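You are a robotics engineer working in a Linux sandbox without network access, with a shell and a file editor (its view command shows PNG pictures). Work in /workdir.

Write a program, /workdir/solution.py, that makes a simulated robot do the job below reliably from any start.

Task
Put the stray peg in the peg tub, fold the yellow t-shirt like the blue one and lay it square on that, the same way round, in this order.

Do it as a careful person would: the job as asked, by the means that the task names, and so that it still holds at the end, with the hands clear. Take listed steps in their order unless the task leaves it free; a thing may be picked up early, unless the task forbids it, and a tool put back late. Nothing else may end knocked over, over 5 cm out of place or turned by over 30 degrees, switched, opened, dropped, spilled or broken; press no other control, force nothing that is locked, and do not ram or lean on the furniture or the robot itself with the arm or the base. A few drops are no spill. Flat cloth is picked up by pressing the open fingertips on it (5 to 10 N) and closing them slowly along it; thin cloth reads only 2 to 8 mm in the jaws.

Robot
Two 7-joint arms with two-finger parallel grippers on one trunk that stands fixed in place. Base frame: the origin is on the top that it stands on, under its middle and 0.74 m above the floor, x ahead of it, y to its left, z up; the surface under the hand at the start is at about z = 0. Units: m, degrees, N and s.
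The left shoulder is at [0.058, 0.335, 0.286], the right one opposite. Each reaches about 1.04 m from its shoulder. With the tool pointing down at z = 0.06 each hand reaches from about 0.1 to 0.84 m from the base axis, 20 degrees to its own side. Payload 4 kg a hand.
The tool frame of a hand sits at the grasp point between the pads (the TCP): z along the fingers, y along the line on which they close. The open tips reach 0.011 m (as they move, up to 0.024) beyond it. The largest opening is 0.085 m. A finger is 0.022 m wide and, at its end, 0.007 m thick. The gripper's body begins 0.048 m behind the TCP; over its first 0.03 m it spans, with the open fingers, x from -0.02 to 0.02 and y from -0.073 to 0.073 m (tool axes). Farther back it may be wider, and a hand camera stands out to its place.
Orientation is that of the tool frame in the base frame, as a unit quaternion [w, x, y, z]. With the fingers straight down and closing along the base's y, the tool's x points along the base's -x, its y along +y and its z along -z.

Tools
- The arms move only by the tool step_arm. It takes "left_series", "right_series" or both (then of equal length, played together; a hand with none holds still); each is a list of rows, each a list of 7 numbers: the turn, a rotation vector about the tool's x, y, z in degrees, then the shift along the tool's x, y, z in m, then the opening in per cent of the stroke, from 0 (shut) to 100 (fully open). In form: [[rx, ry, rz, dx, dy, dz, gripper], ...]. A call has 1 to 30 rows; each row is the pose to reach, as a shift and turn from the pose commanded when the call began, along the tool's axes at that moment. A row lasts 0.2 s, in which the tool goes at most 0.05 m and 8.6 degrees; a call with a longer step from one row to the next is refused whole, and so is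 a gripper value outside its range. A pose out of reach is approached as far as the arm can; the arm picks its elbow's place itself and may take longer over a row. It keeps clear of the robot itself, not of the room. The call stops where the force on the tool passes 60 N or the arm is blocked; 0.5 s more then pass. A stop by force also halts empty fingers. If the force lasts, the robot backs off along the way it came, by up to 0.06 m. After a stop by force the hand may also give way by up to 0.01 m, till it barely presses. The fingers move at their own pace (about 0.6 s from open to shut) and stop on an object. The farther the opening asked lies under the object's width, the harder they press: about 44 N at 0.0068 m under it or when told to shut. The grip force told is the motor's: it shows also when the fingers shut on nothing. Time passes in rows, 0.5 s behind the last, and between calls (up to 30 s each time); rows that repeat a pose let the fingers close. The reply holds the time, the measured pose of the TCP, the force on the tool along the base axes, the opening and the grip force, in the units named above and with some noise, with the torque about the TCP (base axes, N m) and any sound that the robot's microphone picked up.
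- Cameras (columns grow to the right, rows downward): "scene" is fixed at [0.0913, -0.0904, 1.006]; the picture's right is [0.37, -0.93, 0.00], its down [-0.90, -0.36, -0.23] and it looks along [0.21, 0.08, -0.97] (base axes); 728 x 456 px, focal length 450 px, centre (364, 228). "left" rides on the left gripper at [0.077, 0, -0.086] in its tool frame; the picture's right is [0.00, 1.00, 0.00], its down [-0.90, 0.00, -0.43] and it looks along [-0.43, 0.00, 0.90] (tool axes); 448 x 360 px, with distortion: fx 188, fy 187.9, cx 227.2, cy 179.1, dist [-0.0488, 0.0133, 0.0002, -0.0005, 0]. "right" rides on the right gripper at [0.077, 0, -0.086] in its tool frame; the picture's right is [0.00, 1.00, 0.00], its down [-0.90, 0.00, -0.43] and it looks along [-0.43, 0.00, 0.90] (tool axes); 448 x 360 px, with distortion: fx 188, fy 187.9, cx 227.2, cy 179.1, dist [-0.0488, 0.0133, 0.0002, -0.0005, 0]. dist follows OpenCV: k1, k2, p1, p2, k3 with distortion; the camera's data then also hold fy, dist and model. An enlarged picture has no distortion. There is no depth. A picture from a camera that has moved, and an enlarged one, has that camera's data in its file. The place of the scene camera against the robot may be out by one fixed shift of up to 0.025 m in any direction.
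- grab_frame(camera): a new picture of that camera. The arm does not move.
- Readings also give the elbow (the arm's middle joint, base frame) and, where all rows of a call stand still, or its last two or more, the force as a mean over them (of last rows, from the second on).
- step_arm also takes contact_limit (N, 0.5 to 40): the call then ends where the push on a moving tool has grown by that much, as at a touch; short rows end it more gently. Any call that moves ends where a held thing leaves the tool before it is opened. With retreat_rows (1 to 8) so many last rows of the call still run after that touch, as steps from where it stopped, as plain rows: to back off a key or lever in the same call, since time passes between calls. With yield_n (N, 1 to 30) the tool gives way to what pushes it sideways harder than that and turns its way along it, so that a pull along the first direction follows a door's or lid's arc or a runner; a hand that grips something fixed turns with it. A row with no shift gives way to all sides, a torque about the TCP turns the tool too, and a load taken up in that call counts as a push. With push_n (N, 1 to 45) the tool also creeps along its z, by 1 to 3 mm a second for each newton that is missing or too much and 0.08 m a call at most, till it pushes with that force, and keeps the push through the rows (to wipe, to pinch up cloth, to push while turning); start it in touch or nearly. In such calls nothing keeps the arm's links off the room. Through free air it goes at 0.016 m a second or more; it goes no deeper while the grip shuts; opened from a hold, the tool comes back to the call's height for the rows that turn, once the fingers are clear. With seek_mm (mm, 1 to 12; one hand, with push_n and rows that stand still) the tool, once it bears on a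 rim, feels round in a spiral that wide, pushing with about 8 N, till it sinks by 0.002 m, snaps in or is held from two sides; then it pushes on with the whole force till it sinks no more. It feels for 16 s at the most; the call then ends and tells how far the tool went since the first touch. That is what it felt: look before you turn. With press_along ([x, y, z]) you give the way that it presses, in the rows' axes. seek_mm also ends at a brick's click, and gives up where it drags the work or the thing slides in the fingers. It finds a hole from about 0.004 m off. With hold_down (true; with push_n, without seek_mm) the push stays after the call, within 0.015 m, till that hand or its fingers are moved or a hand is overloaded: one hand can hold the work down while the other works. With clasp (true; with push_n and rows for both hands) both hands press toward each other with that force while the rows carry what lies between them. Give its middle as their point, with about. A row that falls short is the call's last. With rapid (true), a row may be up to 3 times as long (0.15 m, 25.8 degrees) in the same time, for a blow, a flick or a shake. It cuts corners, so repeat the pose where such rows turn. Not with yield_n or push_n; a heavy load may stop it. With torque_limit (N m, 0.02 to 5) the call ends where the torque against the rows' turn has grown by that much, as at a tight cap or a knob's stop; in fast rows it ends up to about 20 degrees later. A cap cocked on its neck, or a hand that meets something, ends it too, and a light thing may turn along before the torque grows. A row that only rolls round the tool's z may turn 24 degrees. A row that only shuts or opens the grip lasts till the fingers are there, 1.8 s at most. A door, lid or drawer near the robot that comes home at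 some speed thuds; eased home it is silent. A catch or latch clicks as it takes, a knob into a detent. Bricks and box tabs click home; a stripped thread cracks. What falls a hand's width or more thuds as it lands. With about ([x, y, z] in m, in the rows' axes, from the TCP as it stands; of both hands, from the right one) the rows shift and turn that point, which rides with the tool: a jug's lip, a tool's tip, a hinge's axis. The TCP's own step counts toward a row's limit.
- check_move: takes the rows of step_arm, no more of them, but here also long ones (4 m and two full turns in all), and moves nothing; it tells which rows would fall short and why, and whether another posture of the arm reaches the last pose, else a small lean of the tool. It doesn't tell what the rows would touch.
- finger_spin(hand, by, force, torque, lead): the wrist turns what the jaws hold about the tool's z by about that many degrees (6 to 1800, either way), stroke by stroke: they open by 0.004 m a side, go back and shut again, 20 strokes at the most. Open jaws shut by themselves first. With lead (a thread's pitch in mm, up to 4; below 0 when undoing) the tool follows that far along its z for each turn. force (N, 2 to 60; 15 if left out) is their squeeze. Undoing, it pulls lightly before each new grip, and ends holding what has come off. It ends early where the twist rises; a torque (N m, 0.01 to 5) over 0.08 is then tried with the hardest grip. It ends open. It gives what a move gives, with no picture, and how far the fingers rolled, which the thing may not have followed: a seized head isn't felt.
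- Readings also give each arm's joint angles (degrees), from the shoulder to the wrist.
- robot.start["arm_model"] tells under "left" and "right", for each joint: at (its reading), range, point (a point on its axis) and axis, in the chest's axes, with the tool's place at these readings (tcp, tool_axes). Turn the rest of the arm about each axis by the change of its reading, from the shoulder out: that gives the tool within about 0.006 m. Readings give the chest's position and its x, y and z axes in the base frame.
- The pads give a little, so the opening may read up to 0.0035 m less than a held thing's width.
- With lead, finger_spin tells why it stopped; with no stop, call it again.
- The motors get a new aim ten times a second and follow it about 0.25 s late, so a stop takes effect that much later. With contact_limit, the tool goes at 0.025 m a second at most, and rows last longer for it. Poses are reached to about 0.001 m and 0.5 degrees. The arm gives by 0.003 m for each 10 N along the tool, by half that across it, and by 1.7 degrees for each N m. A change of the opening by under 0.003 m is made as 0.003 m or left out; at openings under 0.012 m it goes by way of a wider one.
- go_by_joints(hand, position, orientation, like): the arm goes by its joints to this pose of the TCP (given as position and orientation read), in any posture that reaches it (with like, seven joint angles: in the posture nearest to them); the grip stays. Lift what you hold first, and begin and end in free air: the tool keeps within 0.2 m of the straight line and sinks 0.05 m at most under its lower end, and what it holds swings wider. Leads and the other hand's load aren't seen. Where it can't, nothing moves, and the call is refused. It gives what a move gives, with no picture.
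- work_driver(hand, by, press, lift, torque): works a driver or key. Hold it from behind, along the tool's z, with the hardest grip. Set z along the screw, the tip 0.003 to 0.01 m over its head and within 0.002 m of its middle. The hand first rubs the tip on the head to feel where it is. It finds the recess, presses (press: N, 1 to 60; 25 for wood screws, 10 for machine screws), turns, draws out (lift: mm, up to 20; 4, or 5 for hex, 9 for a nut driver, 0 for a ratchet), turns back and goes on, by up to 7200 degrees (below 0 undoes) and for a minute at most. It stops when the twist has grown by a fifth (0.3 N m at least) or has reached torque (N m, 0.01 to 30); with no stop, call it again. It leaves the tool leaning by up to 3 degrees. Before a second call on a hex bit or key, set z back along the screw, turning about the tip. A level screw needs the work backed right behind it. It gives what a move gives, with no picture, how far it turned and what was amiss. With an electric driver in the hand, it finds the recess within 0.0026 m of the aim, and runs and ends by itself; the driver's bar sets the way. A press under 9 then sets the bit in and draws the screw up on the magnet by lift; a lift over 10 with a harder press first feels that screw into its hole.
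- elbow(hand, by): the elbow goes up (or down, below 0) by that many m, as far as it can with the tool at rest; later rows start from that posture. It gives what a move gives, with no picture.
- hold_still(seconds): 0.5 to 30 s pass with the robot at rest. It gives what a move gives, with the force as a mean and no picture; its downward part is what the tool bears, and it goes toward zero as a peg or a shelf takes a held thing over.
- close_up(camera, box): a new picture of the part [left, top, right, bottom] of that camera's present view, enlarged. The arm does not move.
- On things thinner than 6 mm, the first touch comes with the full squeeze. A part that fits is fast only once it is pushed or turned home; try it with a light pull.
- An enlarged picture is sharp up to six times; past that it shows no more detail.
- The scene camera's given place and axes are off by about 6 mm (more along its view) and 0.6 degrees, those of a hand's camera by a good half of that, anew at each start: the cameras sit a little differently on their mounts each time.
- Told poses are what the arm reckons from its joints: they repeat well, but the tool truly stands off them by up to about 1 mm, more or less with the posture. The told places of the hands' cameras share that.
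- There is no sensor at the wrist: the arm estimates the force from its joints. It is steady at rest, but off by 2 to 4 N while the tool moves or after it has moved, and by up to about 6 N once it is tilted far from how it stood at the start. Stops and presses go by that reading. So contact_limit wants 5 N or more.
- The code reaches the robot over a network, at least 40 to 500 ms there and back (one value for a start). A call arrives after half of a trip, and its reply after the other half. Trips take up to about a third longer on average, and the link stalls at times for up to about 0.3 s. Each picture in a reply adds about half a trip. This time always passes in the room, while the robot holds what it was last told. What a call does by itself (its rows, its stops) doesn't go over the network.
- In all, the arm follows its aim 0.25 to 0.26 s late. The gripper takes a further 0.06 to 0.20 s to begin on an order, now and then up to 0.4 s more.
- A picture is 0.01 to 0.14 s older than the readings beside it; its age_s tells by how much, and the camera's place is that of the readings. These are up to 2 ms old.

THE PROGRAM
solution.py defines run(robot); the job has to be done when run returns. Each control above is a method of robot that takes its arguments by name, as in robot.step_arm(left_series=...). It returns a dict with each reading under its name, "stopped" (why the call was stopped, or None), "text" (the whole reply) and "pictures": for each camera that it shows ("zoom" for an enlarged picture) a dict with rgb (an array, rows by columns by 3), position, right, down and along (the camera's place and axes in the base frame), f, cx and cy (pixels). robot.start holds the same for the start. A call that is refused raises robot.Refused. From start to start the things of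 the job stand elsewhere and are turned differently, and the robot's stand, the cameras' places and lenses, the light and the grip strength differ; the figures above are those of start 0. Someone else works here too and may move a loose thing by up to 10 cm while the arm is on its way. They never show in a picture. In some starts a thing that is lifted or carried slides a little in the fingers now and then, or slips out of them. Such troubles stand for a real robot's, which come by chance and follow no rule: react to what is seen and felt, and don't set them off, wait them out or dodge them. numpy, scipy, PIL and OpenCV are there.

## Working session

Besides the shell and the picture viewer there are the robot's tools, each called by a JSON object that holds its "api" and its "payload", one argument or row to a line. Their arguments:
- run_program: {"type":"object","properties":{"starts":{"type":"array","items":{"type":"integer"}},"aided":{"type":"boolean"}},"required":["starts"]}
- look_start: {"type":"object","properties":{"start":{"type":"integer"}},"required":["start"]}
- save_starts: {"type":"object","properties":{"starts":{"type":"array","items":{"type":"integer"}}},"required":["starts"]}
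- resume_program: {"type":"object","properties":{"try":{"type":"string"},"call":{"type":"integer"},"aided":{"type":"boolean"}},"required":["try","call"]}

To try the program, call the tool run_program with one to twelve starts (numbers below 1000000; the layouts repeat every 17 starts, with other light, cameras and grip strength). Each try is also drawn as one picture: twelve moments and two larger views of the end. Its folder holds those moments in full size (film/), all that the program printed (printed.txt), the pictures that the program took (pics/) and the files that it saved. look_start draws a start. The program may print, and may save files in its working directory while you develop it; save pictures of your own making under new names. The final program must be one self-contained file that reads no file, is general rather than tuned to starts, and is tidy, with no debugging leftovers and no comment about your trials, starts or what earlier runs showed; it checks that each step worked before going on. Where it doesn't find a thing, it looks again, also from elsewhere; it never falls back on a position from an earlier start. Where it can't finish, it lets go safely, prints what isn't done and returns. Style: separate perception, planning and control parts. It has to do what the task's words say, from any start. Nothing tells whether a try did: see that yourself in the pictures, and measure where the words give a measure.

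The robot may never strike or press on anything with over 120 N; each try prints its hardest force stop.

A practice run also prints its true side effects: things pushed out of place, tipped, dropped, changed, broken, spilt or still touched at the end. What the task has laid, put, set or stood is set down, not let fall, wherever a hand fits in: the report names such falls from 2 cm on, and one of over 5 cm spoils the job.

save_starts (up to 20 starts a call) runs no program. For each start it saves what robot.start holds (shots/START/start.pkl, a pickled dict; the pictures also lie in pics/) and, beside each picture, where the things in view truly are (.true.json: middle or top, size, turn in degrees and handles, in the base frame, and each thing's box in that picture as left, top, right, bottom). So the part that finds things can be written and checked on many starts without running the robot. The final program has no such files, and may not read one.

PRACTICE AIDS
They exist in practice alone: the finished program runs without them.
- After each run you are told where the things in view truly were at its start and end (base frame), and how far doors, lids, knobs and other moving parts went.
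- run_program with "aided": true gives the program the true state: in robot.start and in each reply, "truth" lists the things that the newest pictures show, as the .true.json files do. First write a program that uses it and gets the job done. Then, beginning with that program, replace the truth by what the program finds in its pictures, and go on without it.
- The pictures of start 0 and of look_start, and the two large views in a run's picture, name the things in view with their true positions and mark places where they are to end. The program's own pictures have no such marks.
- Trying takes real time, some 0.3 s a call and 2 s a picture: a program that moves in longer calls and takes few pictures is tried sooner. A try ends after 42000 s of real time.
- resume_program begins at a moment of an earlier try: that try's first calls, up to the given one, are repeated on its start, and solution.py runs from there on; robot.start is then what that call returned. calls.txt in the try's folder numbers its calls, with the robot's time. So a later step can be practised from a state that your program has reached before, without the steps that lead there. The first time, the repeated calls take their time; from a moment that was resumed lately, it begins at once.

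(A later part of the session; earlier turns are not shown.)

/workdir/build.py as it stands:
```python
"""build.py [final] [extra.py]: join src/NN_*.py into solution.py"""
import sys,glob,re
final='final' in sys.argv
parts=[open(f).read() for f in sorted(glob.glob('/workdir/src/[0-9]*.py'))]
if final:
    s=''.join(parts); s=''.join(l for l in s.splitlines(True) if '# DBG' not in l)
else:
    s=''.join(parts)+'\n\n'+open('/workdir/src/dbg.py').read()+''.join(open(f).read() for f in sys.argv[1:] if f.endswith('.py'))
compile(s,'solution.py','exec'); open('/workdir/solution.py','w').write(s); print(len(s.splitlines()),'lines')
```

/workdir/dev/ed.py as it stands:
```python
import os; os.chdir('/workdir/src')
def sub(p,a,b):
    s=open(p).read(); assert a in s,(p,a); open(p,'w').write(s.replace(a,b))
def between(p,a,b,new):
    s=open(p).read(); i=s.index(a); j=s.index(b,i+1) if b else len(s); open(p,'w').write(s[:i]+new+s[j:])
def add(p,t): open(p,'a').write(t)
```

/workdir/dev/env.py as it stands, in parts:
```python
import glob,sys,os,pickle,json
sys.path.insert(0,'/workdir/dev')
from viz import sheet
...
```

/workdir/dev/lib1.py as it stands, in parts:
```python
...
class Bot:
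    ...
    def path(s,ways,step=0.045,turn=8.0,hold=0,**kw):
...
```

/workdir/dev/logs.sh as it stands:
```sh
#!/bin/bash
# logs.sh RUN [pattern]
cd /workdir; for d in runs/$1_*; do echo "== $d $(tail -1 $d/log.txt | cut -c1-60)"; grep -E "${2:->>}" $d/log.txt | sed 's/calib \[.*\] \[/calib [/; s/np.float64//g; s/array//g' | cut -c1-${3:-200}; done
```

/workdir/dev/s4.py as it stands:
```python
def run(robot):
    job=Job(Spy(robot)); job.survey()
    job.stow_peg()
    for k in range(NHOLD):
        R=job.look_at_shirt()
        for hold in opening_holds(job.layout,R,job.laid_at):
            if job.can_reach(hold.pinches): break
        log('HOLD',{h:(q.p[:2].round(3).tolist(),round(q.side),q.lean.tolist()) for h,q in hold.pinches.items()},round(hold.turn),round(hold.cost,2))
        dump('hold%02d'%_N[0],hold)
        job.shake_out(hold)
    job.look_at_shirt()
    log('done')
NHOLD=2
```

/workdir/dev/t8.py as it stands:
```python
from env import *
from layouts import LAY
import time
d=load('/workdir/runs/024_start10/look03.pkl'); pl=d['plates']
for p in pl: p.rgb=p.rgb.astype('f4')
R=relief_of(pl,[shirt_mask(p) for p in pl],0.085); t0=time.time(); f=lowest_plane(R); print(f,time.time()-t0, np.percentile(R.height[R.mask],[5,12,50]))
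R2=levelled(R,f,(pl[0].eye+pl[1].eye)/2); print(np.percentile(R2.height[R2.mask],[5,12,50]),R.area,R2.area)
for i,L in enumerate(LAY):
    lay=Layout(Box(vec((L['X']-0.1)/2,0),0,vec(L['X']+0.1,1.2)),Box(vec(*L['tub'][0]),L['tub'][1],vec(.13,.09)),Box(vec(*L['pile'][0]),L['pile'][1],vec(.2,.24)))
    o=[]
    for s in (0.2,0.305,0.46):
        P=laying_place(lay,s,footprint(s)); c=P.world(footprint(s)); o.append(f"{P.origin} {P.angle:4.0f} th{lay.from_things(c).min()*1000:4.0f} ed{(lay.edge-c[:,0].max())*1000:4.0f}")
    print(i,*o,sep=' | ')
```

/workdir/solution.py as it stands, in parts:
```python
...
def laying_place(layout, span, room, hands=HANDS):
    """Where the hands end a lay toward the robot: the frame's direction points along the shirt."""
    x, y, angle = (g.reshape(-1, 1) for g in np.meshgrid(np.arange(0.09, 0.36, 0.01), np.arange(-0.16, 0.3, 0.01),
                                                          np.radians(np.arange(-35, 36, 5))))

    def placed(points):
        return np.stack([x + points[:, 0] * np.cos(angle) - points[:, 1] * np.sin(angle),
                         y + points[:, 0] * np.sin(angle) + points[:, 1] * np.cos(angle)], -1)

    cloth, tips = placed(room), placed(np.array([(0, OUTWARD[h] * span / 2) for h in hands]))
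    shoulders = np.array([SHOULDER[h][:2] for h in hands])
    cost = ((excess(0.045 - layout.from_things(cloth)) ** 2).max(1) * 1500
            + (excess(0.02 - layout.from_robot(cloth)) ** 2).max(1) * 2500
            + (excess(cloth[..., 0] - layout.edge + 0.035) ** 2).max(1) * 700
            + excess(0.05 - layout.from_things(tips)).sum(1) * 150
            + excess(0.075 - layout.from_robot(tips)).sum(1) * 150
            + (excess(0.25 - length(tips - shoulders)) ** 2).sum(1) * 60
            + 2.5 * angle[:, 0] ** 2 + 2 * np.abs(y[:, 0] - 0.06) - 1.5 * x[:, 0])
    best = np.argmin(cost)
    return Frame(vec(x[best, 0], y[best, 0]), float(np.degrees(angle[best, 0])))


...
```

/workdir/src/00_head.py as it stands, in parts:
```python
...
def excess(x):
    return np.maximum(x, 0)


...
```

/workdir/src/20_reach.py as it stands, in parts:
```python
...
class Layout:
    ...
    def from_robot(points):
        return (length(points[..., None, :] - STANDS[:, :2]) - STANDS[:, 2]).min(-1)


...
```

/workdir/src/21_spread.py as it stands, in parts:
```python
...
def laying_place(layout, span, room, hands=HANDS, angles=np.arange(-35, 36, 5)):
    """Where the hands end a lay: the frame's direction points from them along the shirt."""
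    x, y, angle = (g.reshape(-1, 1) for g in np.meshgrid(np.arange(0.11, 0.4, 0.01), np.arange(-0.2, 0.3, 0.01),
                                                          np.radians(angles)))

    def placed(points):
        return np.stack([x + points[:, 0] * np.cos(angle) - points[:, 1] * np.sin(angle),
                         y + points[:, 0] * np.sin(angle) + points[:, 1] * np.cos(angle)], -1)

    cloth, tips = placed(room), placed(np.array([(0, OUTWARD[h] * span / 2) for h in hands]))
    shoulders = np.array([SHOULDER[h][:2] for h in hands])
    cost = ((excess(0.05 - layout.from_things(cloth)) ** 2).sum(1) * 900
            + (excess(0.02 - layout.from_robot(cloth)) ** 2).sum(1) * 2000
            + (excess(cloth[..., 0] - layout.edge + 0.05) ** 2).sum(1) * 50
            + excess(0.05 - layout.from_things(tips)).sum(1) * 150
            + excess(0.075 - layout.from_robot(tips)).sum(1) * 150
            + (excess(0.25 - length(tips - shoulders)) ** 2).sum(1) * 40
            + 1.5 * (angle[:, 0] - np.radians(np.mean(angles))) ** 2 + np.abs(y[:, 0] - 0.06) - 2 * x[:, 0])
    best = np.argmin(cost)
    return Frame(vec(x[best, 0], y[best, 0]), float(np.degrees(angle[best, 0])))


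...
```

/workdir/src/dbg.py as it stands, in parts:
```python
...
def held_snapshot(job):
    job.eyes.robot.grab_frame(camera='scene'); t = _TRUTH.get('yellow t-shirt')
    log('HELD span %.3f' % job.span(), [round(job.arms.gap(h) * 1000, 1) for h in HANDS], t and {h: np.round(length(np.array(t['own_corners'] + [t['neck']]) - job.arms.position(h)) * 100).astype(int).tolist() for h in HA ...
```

```bash
cd /workdir; cat > /tmp/p.py <<'EOF'
import sys; sys.path.insert(0,'/workdir/dev')
from ed import *
sub('21_spread.py',"            + excess(0.075 - layout.from_robot(tips)).sum(1) * 150\n","            + excess(0.075 - layout.from_robot(tips)).sum(1) * 150 + excess(0.13 - tips[..., 0]).sum(1) * 20\n")
sub('21_spread.py',"+ 1.5 * (angle","+ 2.5 * (angle")
sub('21_spread.py',"+ np.abs(y[:, 0] - 0.06)","+ 2 * np.abs(y[:, 0] - 0.06)")
EOF
python3 /tmp/p.py; cd dev; python3 t8.py | tail -17; cd ..; sed -i 's/^NHOLD=2/NHOLD=4/' dev/s4.py; python3 build.py dev/s4.py
```

```text
0 | [0.22 0.11]   10 th  46 ed  22 | [0.21 0.13]   10 th  30 ed -17 | [0.12 0.09]  -20 th  45 ed 119
1 | [0.21 0.08]   15 th  41 ed  18 | [0.15 0.22]  -20 th  33 ed  28 | [0.17 0.14]   -5 th  27 ed  74
2 | [0.2  0.06]   10 th  50 ed  32 | [0.22 0.06]   10 th  32 ed -37 | [ 0.15 -0.01]   25 th  38 ed  79
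3 | [0.16 0.08]   15 th  47 ed   8 | [0.15 0.01]   30 th  43 ed -24 | [0.16 0.16]   -5 th  30 ed  24
4 | [0.22 0.11]   10 th  46 ed  22 | [0.17 0.26]  -10 th  50 ed  23 | [0.22 0.18]   -5 th  50 ed  34
5 | [0.24 0.07]    5 th  50 ed  40 | [0.2  0.06]   15 th  45 ed  19 | [0.25 0.12]   -5 th  46 ed  34
6 | [0.28 0.12]    5 th  51 ed  40 | [0.25 0.1 ]   10 th  48 ed  13 | [0.27 0.13]   10 th  43 ed  46
7 | [0.14 0.12]   15 th  42 ed -12 | [0.11 0.06]   25 th  24 ed -29 | [0.13 0.19]    0 th  19 ed  24
8 | [0.13 0.05]    0 th  33 ed 180 | [0.3  0.06]    0 th  25 ed -40 | [ 0.14 -0.02]   20 th  35 ed 149
9 | [0.21 0.22]   -5 th  43 ed  20 | [0.16 0.25]  -15 th  26 ed   9 | [0.17 0.18]    0 th  35 ed  74
10 | [0.24 0.06]    5 th  58 ed  40 | [0.23 0.04]   10 th  36 ed  -7 | [0.24 0.05]   10 th  46 ed  36
11 | [0.19 0.14]    5 th  41 ed  -0 | [0.19 0.15]    0 th  21 ed -40 | [0.31 0.05]   35 th   1 ed-122
12 | [0.16 0.  ]  -20 th  42 ed 135 | [0.13 0.02]  -25 th  35 ed 121 | [ 0.15 -0.11]   10 th  27 ed 156
13 | [0.26 0.06]    0 th  82 ed  50 | [0.22 0.06]   -5 th  59 ed  30 | [0.27 0.04]    0 th  54 ed  44
14 | [0.17 0.1 ]   20 th  45 ed  15 | [0.13 0.27]  -20 th  40 ed   8 | [0.15 0.19]   -5 th  38 ed  54
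15 | [ 0.24 -0.05]    0 th  50 ed  50 | [ 0.21 -0.07]    0 th  38 ed  30 | [ 0.23 -0.14]   10 th  47 ed  46
16 | [0.22 0.07]    5 th  46 ed  30 | [0.18 0.04]   15 th  44 ed   9 | [0.21 0.11]    0 th  39 ed  54
1340 lines
```

{"api": "run_program", "payload": {
  "starts": [17,18,20,22,24,25,26,28,29,31,32,33],
  "aided": true
}}

```text
start 17: the program crashed; ended at 55 s after 57 calls; force stops 0; side effects: none; picture: runs/025_start17/film.png
truly, at the start (base frame, m): stray peg middle [0.174, -0.028, 0.005], turned 8.0 degrees; peg tub top [0.484, -0.132, 0.004], turned 73.0 degrees; yellow t-shirt middle [0.357, 0.124, 0.022], its own corners (two of the hem, then the upper outer ends) [[0.407, 0.113, 0.005], [0.387, 0.111, 0.002], [0.341, 0.191, 0.001], [0.409, 0.021, 0.001]], the middle of its top edge [0.296, 0.1, 0.002], 23% lying open; peg tub middle [0.484, -0.132, 0.02], turned 73.0 degrees; folded blue t-shirt middle [0.257, 0.454, 0.031], turned 88.0 degrees; folded green t-shirt middle [0.258, 0.465, 0.01], turned 86.0 degrees
truly, at the end (base frame, m): stray peg middle [0.174, -0.028, 0.005], turned 8.0 degrees; peg tub top [0.484, -0.132, 0.004], turned 73.0 degrees; yellow t-shirt middle [0.357, 0.124, 0.022], its own corners (two of the hem, then the upper outer ends) [[0.407, 0.113, 0.005], [0.387, 0.111, 0.002], [0.341, 0.191, 0.001], [0.409, 0.021, 0.001]], the middle of its top edge [0.296, 0.1, 0.002], 23% lying open; peg tub middle [0.484, -0.132, 0.02], turned 73.0 degrees; folded blue t-shirt middle [0.257, 0.454, 0.031], turned 88.0 degrees; folded green t-shirt middle [0.258, 0.465, 0.01], turned 86.0 degrees
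Traceback (most recent call last):
  File "solution.py", line 1330, in run
    job.stow_peg()
    ~~~~~~~~~~~~^^
  File "solution.py", line 1137, in stow_peg
    raise Failure("the peg could not be put in the tub")
<run_path>.Failure: the peg could not be put in the tub

start 18: the program ran to its end; ended at 171 s after 105 calls; force stops 0; side effects: none; picture: runs/025_start18/film.png
truly, at the start (base frame, m): stray peg middle [0.318, -0.033, 0.005], turned -45.0 degrees; peg tub top [0.473, -0.133, 0.004], turned 80.0 degrees; yellow t-shirt middle [0.33, 0.151, 0.022], its own corners (two of the hem, then the upper outer ends) [[0.383, 0.151, 0.005], [0.363, 0.145, 0.002], [0.3, 0.211, 0.001], [0.406, 0.063, 0.001]], the middle of its top edge [0.278, 0.112, 0.002], 23% lying open; peg tub middle [0.473, -0.133, 0.02], turned 80.0 degrees; folded blue t-shirt middle [0.307, 0.48, 0.031], turned 62.0 degrees; folded green t-shirt middle [0.314, 0.482, 0.01], turned 60.0 degrees
truly, at the end (base frame, m): stray peg middle [0.473, -0.129, 0.009], turned -101.0 degrees; peg tub top [0.473, -0.133, 0.004], turned 80.0 degrees; yellow t-shirt middle [0.325, 0.15, 0.005], its own corners (two of the hem, then the upper outer ends) [[0.465, 0.356, 0.013], [0.157, 0.364, 0.013], [0.104, 0.02, 0.02], [0.537, 0.11, 0.001]], the middle of its top edge [0.348, -0.037, 0.002], 89% lying open

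start 20: the program ran to its end; ended at 155 s after 103 calls; force stops 0; side effects: none; picture: runs/025_start20/film.png
truly, at the start (base frame, m): stray peg middle [0.191, -0.005, 0.005], turned -140.0 degrees; peg tub top [0.424, -0.144, 0.004], turned 62.0 degrees; yellow t-shirt middle [0.331, 0.186, 0.022], its own corners (two of the hem, then the upper outer ends) [[0.381, 0.199, 0.005], [0.364, 0.188, 0.002], [0.286, 0.237, 0.001], [0.425, 0.119, 0.001]], the middle of its top edge [0.289, 0.136, 0.002], 23% lying open; peg tub middle [0.424, -0.144, 0.02], turned 62.0 degrees; folded blue t-shirt middle [0.363, 0.488, 0.031], turned 84.0 degrees; folded green t-shirt middle [0.366, 0.501, 0.01], turned 82.0 degrees
truly, at the end (base frame, m): stray peg middle [0.427, -0.143, 0.009], turned -118.0 degrees; peg tub top [0.424, -0.144, 0.004], turned 62.0 degrees; yellow t-shirt middle [0.222, 0.169, 0.006], its own corners (two of the hem, then the upper outer ends) [[0.43, 0.307, 0.002], [0.396, -0.004, 0.008], [0.124, -0.072, 0.012], [0.184, 0.409, 0.003]], the middle of its top edge [0.241, 0.154, 0.006], 70% lying open

start 22: the program ran to its end; ended at 162 s after 104 calls; force stops 0; side effects: none; picture: runs/025_start22/film.png
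truly, at the start (base frame, m): stray peg middle [0.254, -0.136, 0.005], turned -48.0 degrees; peg tub top [0.477, -0.192, 0.004], turned 79.0 degrees; yellow t-shirt middle [0.481, 0.109, 0.022], its own corners (two of the hem, then the upper outer ends) [[0.532, 0.1, 0.005], [0.512, 0.097, 0.002], [0.462, 0.174, 0.001], [0.54, 0.009, 0.001]], the middle of its top edge [0.422, 0.08, 0.002], 23% lying open; peg tub middle [0.477, -0.192, 0.02], turned 79.0 degrees; folded blue t-shirt middle [0.443, 0.5, 0.031], turned 72.0 degrees; folded green t-shirt middle [0.448, 0.506, 0.01], turned 69.0 degrees
truly, at the end (base frame, m): stray peg middle [0.479, -0.193, 0.009], turned -102.0 degrees; peg tub top [0.477, -0.192, 0.004], turned 79.0 degrees; yellow t-shirt middle [0.319, 0.116, 0.007], its own corners (two of the hem, then the upper outer ends) [[0.502, 0.256, 0.002], [0.496, -0.056, 0.013], [0.228, -0.09, 0.003], [0.255, 0.356, 0.021]], the middle of its top edge [0.337, 0.133, 0.006], 66% lying open

start 24: the program ran to its end; ended at 261 s after 149 calls; force stops 0; side effects: none; picture: runs/025_start24/film.png
truly, at the start (base frame, m): stray peg middle [0.114, -0.088, 0.005], turned -159.0 degrees; peg tub top [0.327, -0.102, 0.004], turned 55.0 degrees; yellow t-shirt middle [0.331, 0.202, 0.022], its own corners (two of the hem, then the upper outer ends) [[0.382, 0.216, 0.005], [0.364, 0.204, 0.002], [0.286, 0.253, 0.001], [0.427, 0.137, 0.001]], the middle of its top edge [0.29, 0.151, 0.002], 23% lying open; peg tub middle [0.327, -0.102, 0.02], turned 55.0 degrees; folded blue t-shirt middle [0.312, 0.512, 0.031], turned 87.0 degrees; folded green t-shirt middle [0.314, 0.523, 0.01], turned 84.0 degrees
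truly, at the end (base frame, m): stray peg middle [0.328, -0.102, 0.009], turned -126.0 degrees; peg tub top [0.327, -0.102, 0.004], turned 55.0 degrees; yellow t-shirt middle [0.3, 0.164, 0.007], its own corners (two of the hem, then the upper outer ends) [[0.053, 0.185, 0.002], [0.143, -0.028, 0.005], [0.488, 0.071, 0.011], [0.311, 0.32, 0.001]], the middle of its top edge [0.485, 0.221, 0.001], 83% lying open

start 25: the program ran to its end; ended at 164 s after 121 calls; force stops 0; side effects: none; picture: runs/025_start25/film.png
truly, at the start (base frame, m): stray peg middle [0.335, -0.024, 0.005], turned 78.0 degrees; peg tub top [0.469, -0.197, 0.004], turned 91.0 degrees; yellow t-shirt middle [0.465, 0.144, 0.022], its own corners (two of the hem, then the upper outer ends) [[0.512, 0.167, 0.005], [0.497, 0.153, 0.002], [0.412, 0.186, 0.001], [0.57, 0.097, 0.001]], the middle of its top edge [0.434, 0.087, 0.002], 23% lying open; peg tub middle [0.469, -0.197, 0.02], turned 91.0 degrees; folded blue t-shirt middle [0.4, 0.362, 0.031], turned 84.0 degrees; folded green t-shirt middle [0.402, 0.376, 0.01], turned 81.0 degrees
truly, at the end (base frame, m): stray peg middle [0.469, -0.203, 0.009], turned 90.0 degrees; peg tub top [0.469, -0.197, 0.004], turned 91.0 degrees; yellow t-shirt middle [0.334, 0.018, 0.006], its own corners (two of the hem, then the upper outer ends) [[0.099, 0.104, 0.008], [0.327, 0.237, 0.023], [0.583, 0.033, 0.008], [0.227, -0.202, 0.005]], the middle of its top edge [0.426, -0.078, 0.01], 81% lying open

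start 26: the program ran to its end; ended at 167 s after 115 calls; force stops 0; side effects: none; picture: runs/025_start26/film.png
truly, at the start (base frame, m): stray peg middle [0.228, -0.028, 0.005], turned 23.0 degrees; peg tub top [0.472, -0.08, 0.004], turned 55.0 degrees; yellow t-shirt middle [0.365, 0.178, 0.022], its own corners (two of the hem, then the upper outer ends) [[0.417, 0.178, 0.005], [0.397, 0.172, 0.002], [0.336, 0.24, 0.001], [0.438, 0.089, 0.001]], the middle of its top edge [0.311, 0.141, 0.002], 23% lying open; peg tub middle [0.472, -0.08, 0.02], turned 55.0 degrees; folded blue t-shirt middle [0.31, 0.526, 0.031], turned 75.0 degrees; folded green t-shirt middle [0.314, 0.534, 0.01], turned 72.0 degrees
truly, at the end (base frame, m): stray peg middle [0.473, -0.079, 0.009], turned 55.0 degrees; peg tub top [0.472, -0.08, 0.004], turned 55.0 degrees; yellow t-shirt middle [0.313, 0.267, 0.008], its own corners (two of the hem, then the upper outer ends) [[0.106, 0.129, 0.002], [0.343, 0.057, 0.002], [0.557, 0.256, 0.011], [0.168, 0.326, 0.018]], the middle of its top edge [0.399, 0.361, 0.018], 75% lying open

start 28: the program ran to its end; ended at 163 s after 109 calls; force stops 0; side effects: none; picture: runs/025_start28/film.png
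truly, at the start (base frame, m): stray peg middle [0.104, -0.005, 0.005], turned -100.0 degrees; peg tub top [0.346, -0.098, 0.004], turned -102.0 degrees; yellow t-shirt middle [0.315, 0.165, 0.022], its own corners (two of the hem, then the upper outer ends) [[0.367, 0.159, 0.005], [0.347, 0.155, 0.002], [0.292, 0.229, 0.001], [0.381, 0.069, 0.001]], the middle of its top edge [0.259, 0.132, 0.002], 23% lying open; peg tub middle [0.346, -0.098, 0.02], turned -102.0 degrees; folded blue t-shirt middle [0.324, 0.46, 0.031], turned 118.0 degrees
truly, at the end (base frame, m): stray peg middle [0.341, -0.105, 0.009], turned -102.0 degrees; peg tub top [0.342, -0.11, 0.004], turned -100.0 degrees; yellow t-shirt middle [0.388, 0.105, 0.005], its own corners (two of the hem, then the upper outer ends) [[0.438, 0.176, 0.018], [0.162, 0.26, 0.016], [0.481, 0.305, 0.004], [0.456, -0.165, 0.004]], the middle of its top edge [0.546, 0.072, -0.02], 65% lying open

start 29: the program ran to its end; ended at 159 s after 106 calls; force stops 0; side effects: none; picture: runs/025_start29/film.png
truly, at the start (base frame, m): stray peg middle [0.337, -0.089, 0.005], turned 159.0 degrees; peg tub top [0.538, -0.273, 0.004], turned 118.0 degrees; yellow t-shirt middle [0.424, 0.048, 0.022], its own corners (two of the hem, then the upper outer ends) [[0.476, 0.047, 0.005], [0.456, 0.041, 0.002], [0.395, 0.11, 0.001], [0.496, -0.042, 0.001]], the middle of its top edge [0.37, 0.012, 0.002], 23% lying open; folded blue t-shirt middle [0.44, 0.259, 0.031], turned 108.0 degrees; folded green t-shirt middle [0.438, 0.264, 0.01], turned 105.0 degrees; peg tub middle [0.538, -0.273, 0.02], turned 118.0 degrees
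truly, at the end (base frame, m): stray peg middle [0.535, -0.272, 0.009], turned 119.0 degrees; peg tub top [0.538, -0.273, 0.004], turned 118.0 degrees; yellow t-shirt middle [0.316, -0.045, 0.004], its own corners (two of the hem, then the upper outer ends) [[0.183, 0.18, 0.009], [0.049, -0.069, 0.002], [0.328, -0.277, 0.009], [0.514, 0.052, 0.018]], the middle of its top edge [0.494, -0.13, 0.002], 91% lying open

start 31: the program ran to its end; ended at 175 s after 102 calls; force stops 0; side effects: none; picture: runs/025_start31/film.png
truly, at the start (base frame, m): stray peg middle [0.267, 0.062, 0.005], turned 72.0 degrees; peg tub top [0.454, -0.102, 0.004], turned 77.0 degrees; yellow t-shirt middle [0.401, 0.153, 0.022], its own corners (two of the hem, then the upper outer ends) [[0.446, 0.181, 0.005], [0.433, 0.165, 0.002], [0.344, 0.19, 0.001], [0.511, 0.116, 0.001]], the middle of its top edge [0.376, 0.093, 0.002], 23% lying open; peg tub middle [0.454, -0.102, 0.02], turned 77.0 degrees; folded blue t-shirt middle [0.306, 0.531, 0.031], turned 61.0 degrees; folded green t-shirt middle [0.313, 0.533, 0.01], turned 59.0 degrees
truly, at the end (base frame, m): stray peg middle [0.453, -0.104, 0.009], turned 77.0 degrees; peg tub top [0.454, -0.102, 0.004], turned 77.0 degrees; yellow t-shirt middle [0.305, 0.214, 0.007], its own corners (two of the hem, then the upper outer ends) [[0.21, 0.373, 0.002], [0.351, 0.405, 0.014], [0.541, 0.255, 0.002], [0.132, 0.021, 0.005]], the middle of its top edge [0.377, 0.068, 0.002], 79% lying open

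start 32: the program ran to its end; ended at 188 s after 105 calls; force stops 0; side effects: none; picture: runs/025_start32/film.png
truly, at the start (base frame, m): stray peg middle [0.281, -0.307, 0.005], turned 38.0 degrees; peg tub top [0.485, -0.406, 0.004], turned 90.0 degrees; yellow t-shirt middle [0.375, -0.073, 0.022], its own corners (two of the hem, then the upper outer ends) [[0.428, -0.072, 0.005], [0.408, -0.078, 0.002], [0.345, -0.012, 0.001], [0.451, -0.16, 0.001]], the middle of its top edge [0.323, -0.112, 0.002], 23% lying open; peg tub middle [0.485, -0.406, 0.02], turned 90.0 degrees
truly, at the end (base frame, m): stray peg middle [0.486, -0.407, 0.009], turned 90.0 degrees; peg tub top [0.486, -0.406, 0.004], turned 90.0 degrees; yellow t-shirt middle [0.278, -0.147, 0.006], its own corners (two of the hem, then the upper outer ends) [[0.326, -0.09, 0.008], [0.132, 0.069, 0.002], [0.425, 0.021, 0.007], [0.235, -0.402, 0.001]], the middle of its top edge [0.417, -0.24, 0.011], 62% lying open

start 33: the program ran to its end; ended at 176 s after 116 calls; force stops 0; side effects: none; picture: runs/025_start33/film.png
truly, at the start (base frame, m): stray peg middle [0.293, -0.005, 0.005], turned -109.0 degrees; peg tub top [0.39, -0.185, 0.004], turned 95.0 degrees; yellow t-shirt middle [0.357, 0.214, 0.022], its own corners (two of the hem, then the upper outer ends) [[0.408, 0.228, 0.005], [0.39, 0.216, 0.002], [0.313, 0.265, 0.001], [0.452, 0.148, 0.001]], the middle of its top edge [0.316, 0.163, 0.002], 23% lying open; peg tub middle [0.39, -0.185, 0.02], turned 95.0 degrees; folded blue t-shirt middle [0.394, 0.489, 0.031], turned 110.0 degrees; folded green t-shirt middle [0.392, 0.495, 0.01], turned 108.0 degrees
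truly, at the end (base frame, m): stray peg middle [0.388, -0.184, 0.009], turned -84.0 degrees; peg tub top [0.39, -0.185, 0.004], turned 95.0 degrees; yellow t-shirt middle [0.296, 0.103, 0.006], its own corners (two of the hem, then the upper outer ends) [[0.505, -0.04, 0.008], [0.489, 0.246, 0.005], [0.232, 0.316, 0.001], [0.188, -0.114, 0.014]], the middle of its top edge [0.146, 0.129, 0.019], 83% lying open
```

```bash
cd /workdir; cd dev; python3 see.py 025:18,20,22,24,25,26 2 5 300; cp ../pics/a.png ../pics/b.png;  python3 see.py 025:28,29,31,32,33 2 5 300; ./logs.sh 025 'HELD|MISSED|>>|check' 130 | sed 's/HELD span//'; grep -E "^peg|^tub" ../runs/025_start17/log.txt | cut -c1-250 | head -4
```

```text
== runs/025_start17   [54.6 68s] | r [ 0.19  -0.027  0.16 ] s8 l[-6.  0.] d[ 1. 
== runs/025_start18 done
MISSED ['left']
 0.230 [1.6, 2.8] {'left': [34, 42, 29, 23, 13], 'right': [26, 40, 38, 3, 20]}
 0.416 [2.8, 3.2] {'left': [23, 7, 36, 42, 45], 'right': [28, 40, 43, 3, 26]}
 0.490 [2.0, 3.2] {'left': [23, 4, 35, 48, 46], 'right': [33, 48, 47, 3, 27]}
 0.385 [1.6, 2.0] {'left': [31, 2, 40, 50, 44], 'right': [50, 37, 3, 48, 27]}
== runs/025_start20 done
 0.419 [0.8, 1.5] {'left': [19, 15, 37, 44, 41], 'right': [41, 42, 29, 23, 10]}
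 0.461 [2.9, 2.1] {'left': [11, 19, 42, 47, 41], 'right': [41, 47, 48, 2, 27]}
 0.390 [3.2, 2.5] {'left': [32, 2, 39, 49, 43], 'right': [50, 40, 2, 47, 25]}
MISSED ['left']
 0.474 [2.9, 3.6] {'left': [32, 49, 47, 5, 27], 'right': [50, 33, 1, 49, 25]}
== runs/025_start22 done
 0.208 [1.9, 2.8] {'left': [35, 41, 29, 20, 9], 'right': [27, 42, 34, 3, 24]}
 0.446 [2.8, 3.1] {'left': [41, 45, 27, 24, 9], 'right': [26, 2, 32, 48, 43]}
 0.420 [2.5, 2.5] {'left': [39, 46, 46, 2, 25], 'right': [8, 24, 43, 43, 41]}
 0.461 [4.3, 2.8] {'left': [33, 50, 46, 1, 23], 'right': [48, 31, 3, 46, 27]}
== runs/025_start24 done
MISSED ['left']
 0.360 [5.0, 1.4] {'left': [14, 13, 35, 34, 36], 'right': [40, 42, 31, 22, 11]}
    >> ["left hand out of reach, approached as far as the arm can: row 18 (row 18: the arm would meet the robot's body; short by 0
    >> ["left hand out of reach, approached as far as the arm can: row 22 (row 22: the arm would meet the robot's body; short by 0
    >> ["left hand out of reach, approached as far as the arm can: row 23 (row 23: the arm would meet the robot's body; short by 0
 0.399 [3.2, 2.5] {'left': [3, 28, 48, 41, 43], 'right': [40, 49, 47, 3, 27]}
MISSED ['right']
 0.293 [3.2, 2.2] {'left': [27, 3, 28, 47, 38], 'right': [40, 30, 12, 42, 22]}
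    >> ['right hand out of reach, approached as far as the arm can: row 2 (row 2: the arm would meet the other arm; short by 0.012
 0.289 [2.5, 2.9] {'left': [4, 29, 32, 28, 38], 'right': [26, 2, 20, 34, 30]}
    >> ["stopped in row 3 (left hand): the arm was blocked (arm near the robot's body); the commanded pose is now the measured one
== runs/025_start25 done
MISSED ['left']
 0.338 [4.4, 2.1] {'left': [12, 15, 33, 33, 36], 'right': [38, 40, 30, 22, 10]}
 0.338 [2.9, 2.3] {'left': [49, 32, 2, 38, 27], 'right': [43, 45, 33, 19, 7]}
 0.320 [2.9, 2.3] {'left': [32, 1, 35, 49, 45], 'right': [2, 32, 49, 37, 45]}
 0.377 [2.9, 3.1] {'left': [1, 32, 50, 39, 41], 'right': [38, 52, 45, 2, 25]}
== runs/025_start26 done
 0.212 [1.7, 2.8] {'left': [35, 40, 29, 21, 8], 'right': [26, 41, 35, 3, 24]}
 0.471 [2.8, 3.1] {'left': [29, 2, 33, 48, 42], 'right': [28, 47, 43, 3, 26]}
 0.348 [2.0, 1.7] {'left': [45, 44, 23, 32, 6], 'right': [29, 44, 43, 10, 30]}
 0.302 [3.1, 2.0] {'left': [30, 43, 43, 7, 26], 'right': [3, 30, 49, 23, 39]}
== runs/025_start28 done
MISSED ['left']
 0.220 [1.9, 2.9] {'left': [36, 40, 27, 21, 9], 'right': [26, 41, 35, 3, 21]}
 0.460 [2.9, 2.9] {'left': [30, 1, 33, 47, 43], 'right': [28, 46, 43, 10, 26]}
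    >> ['left hand out of reach, approached as far as the arm can: row 5 (row 5: the arm would meet the other arm; short by 0.025 
  check: right hand would fall short: row 6 (row 6: the arm would meet the robot's body; short by 0.028 m and 0.0 degrees; no clea
 0.523 [2.4, 3.6] {'left': [29, 2, 35, 53, 46], 'right': [35, 52, 48, 1, 26]}
== runs/025_start29 done
    >> ['right hand out of reach, approached as far as the arm can: row 5 (row 5: joint 1 at its end (1 is at the shoulder); short
 0.213 [1.5, 2.7] {'left': [35, 40, 28, 21, 8], 'right': [26, 41, 33, 3, 24]}
 0.459 [2.3, 2.7] {'left': [47, 46, 21, 32, 6], 'right': [28, 3, 35, 50, 47]}
 0.382 [3.0, 2.7] {'left': [38, 50, 45, 3, 26], 'right': [3, 32, 50, 39, 42]}
 0.318 [2.3, 2.3] {'left': [2, 32, 48, 37, 45], 'right': [31, 3, 36, 48, 46]}
== runs/025_start31 done
 0.424 [2.0, 1.6] {'left': [20, 15, 38, 43, 42], 'right': [40, 42, 29, 22, 11]}
 0.455 [2.7, 2.0] {'left': [11, 19, 42, 46, 42], 'right': [40, 47, 48, 2, 27]}
 0.417 [2.7, 2.7] {'left': [10, 18, 41, 43, 41], 'right': [39, 44, 48, 2, 26]}
 0.406 [3.1, 2.7] {'left': [11, 19, 42, 41, 41], 'right': [38, 43, 48, 2, 26]}
== runs/025_start32 done
MISSED ['left']
 0.205 [5.9, 3.3] {'left': [36, 40, 26, 20, 5], 'right': [26, 41, 35, 3, 20]}
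 0.424 [3.5, 2.9] {'left': [25, 2, 34, 44, 44], 'right': [27, 43, 43, 3, 25]}
MISSED ['right']
 0.509 [5.5, 2.0] {'left': [25, 3, 33, 52, 44], 'right': [35, 51, 47, 4, 24]}
 0.506 [4.0, 2.4] {'left': [25, 4, 32, 52, 43], 'right': [35, 51, 47, 3, 24]}
== runs/025_start33 done
MISSED ['left']
 0.338 [4.4, 2.0] {'left': [15, 14, 36, 36, 36], 'right': [39, 40, 31, 23, 10]}
 0.224 [2.4, 2.4] {'left': [34, 48, 40, 2, 26], 'right': [42, 45, 30, 22, 8]}
 0.464 [1.7, 4.1] {'left': [21, 10, 35, 45, 42], 'right': [34, 44, 45, 2, 25]}
 0.344 [2.4, 2.0] {'left': [46, 42, 22, 34, 6], 'right': [36, 51, 44, 2, 28]}
peg Box(origin=array([ 0.17542508, -0.02689529]), angle=-172.2014310705038, size=array([0.07385585, 0.01873524]), top=0.01) Pose(p=array([ 0.17542508, -0.02689529,  0.026     ]), side=np.float64(7.798568929496213), lean=array([-6.,  0.]), gap=0.034) 
peg Box(origin=array([ 0.17538855, -0.02656712]), angle=-172.43791205808714, size=array([0.07384951, 0.01871631]), top=0.01) Pose(p=array([ 0.17538855, -0.02656712,  0.026     ]), side=np.float64(7.562087941912864), lean=array([-6.,  0.]), gap=0.034)
peg Box(origin=array([ 0.17538644, -0.02664851]), angle=-172.4977016751563, size=array([0.07385964, 0.01874736]), top=0.01) Pose(p=array([ 0.17538644, -0.02664851,  0.026     ]), side=np.float64(7.502298324843707), lean=array([-6.,  0.]), gap=0.034) 
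peg Box(origin=array([ 0.17533307, -0.02694327]), angle=-172.27066416001892, size=array([0.07365045, 0.01899716]), top=0.01) Pose(p=array([ 0.17533307, -0.02694327,  0.026     ]), side=np.float64(7.729335839981076), lean=array([-6.,  0.]), gap=0.034)
```

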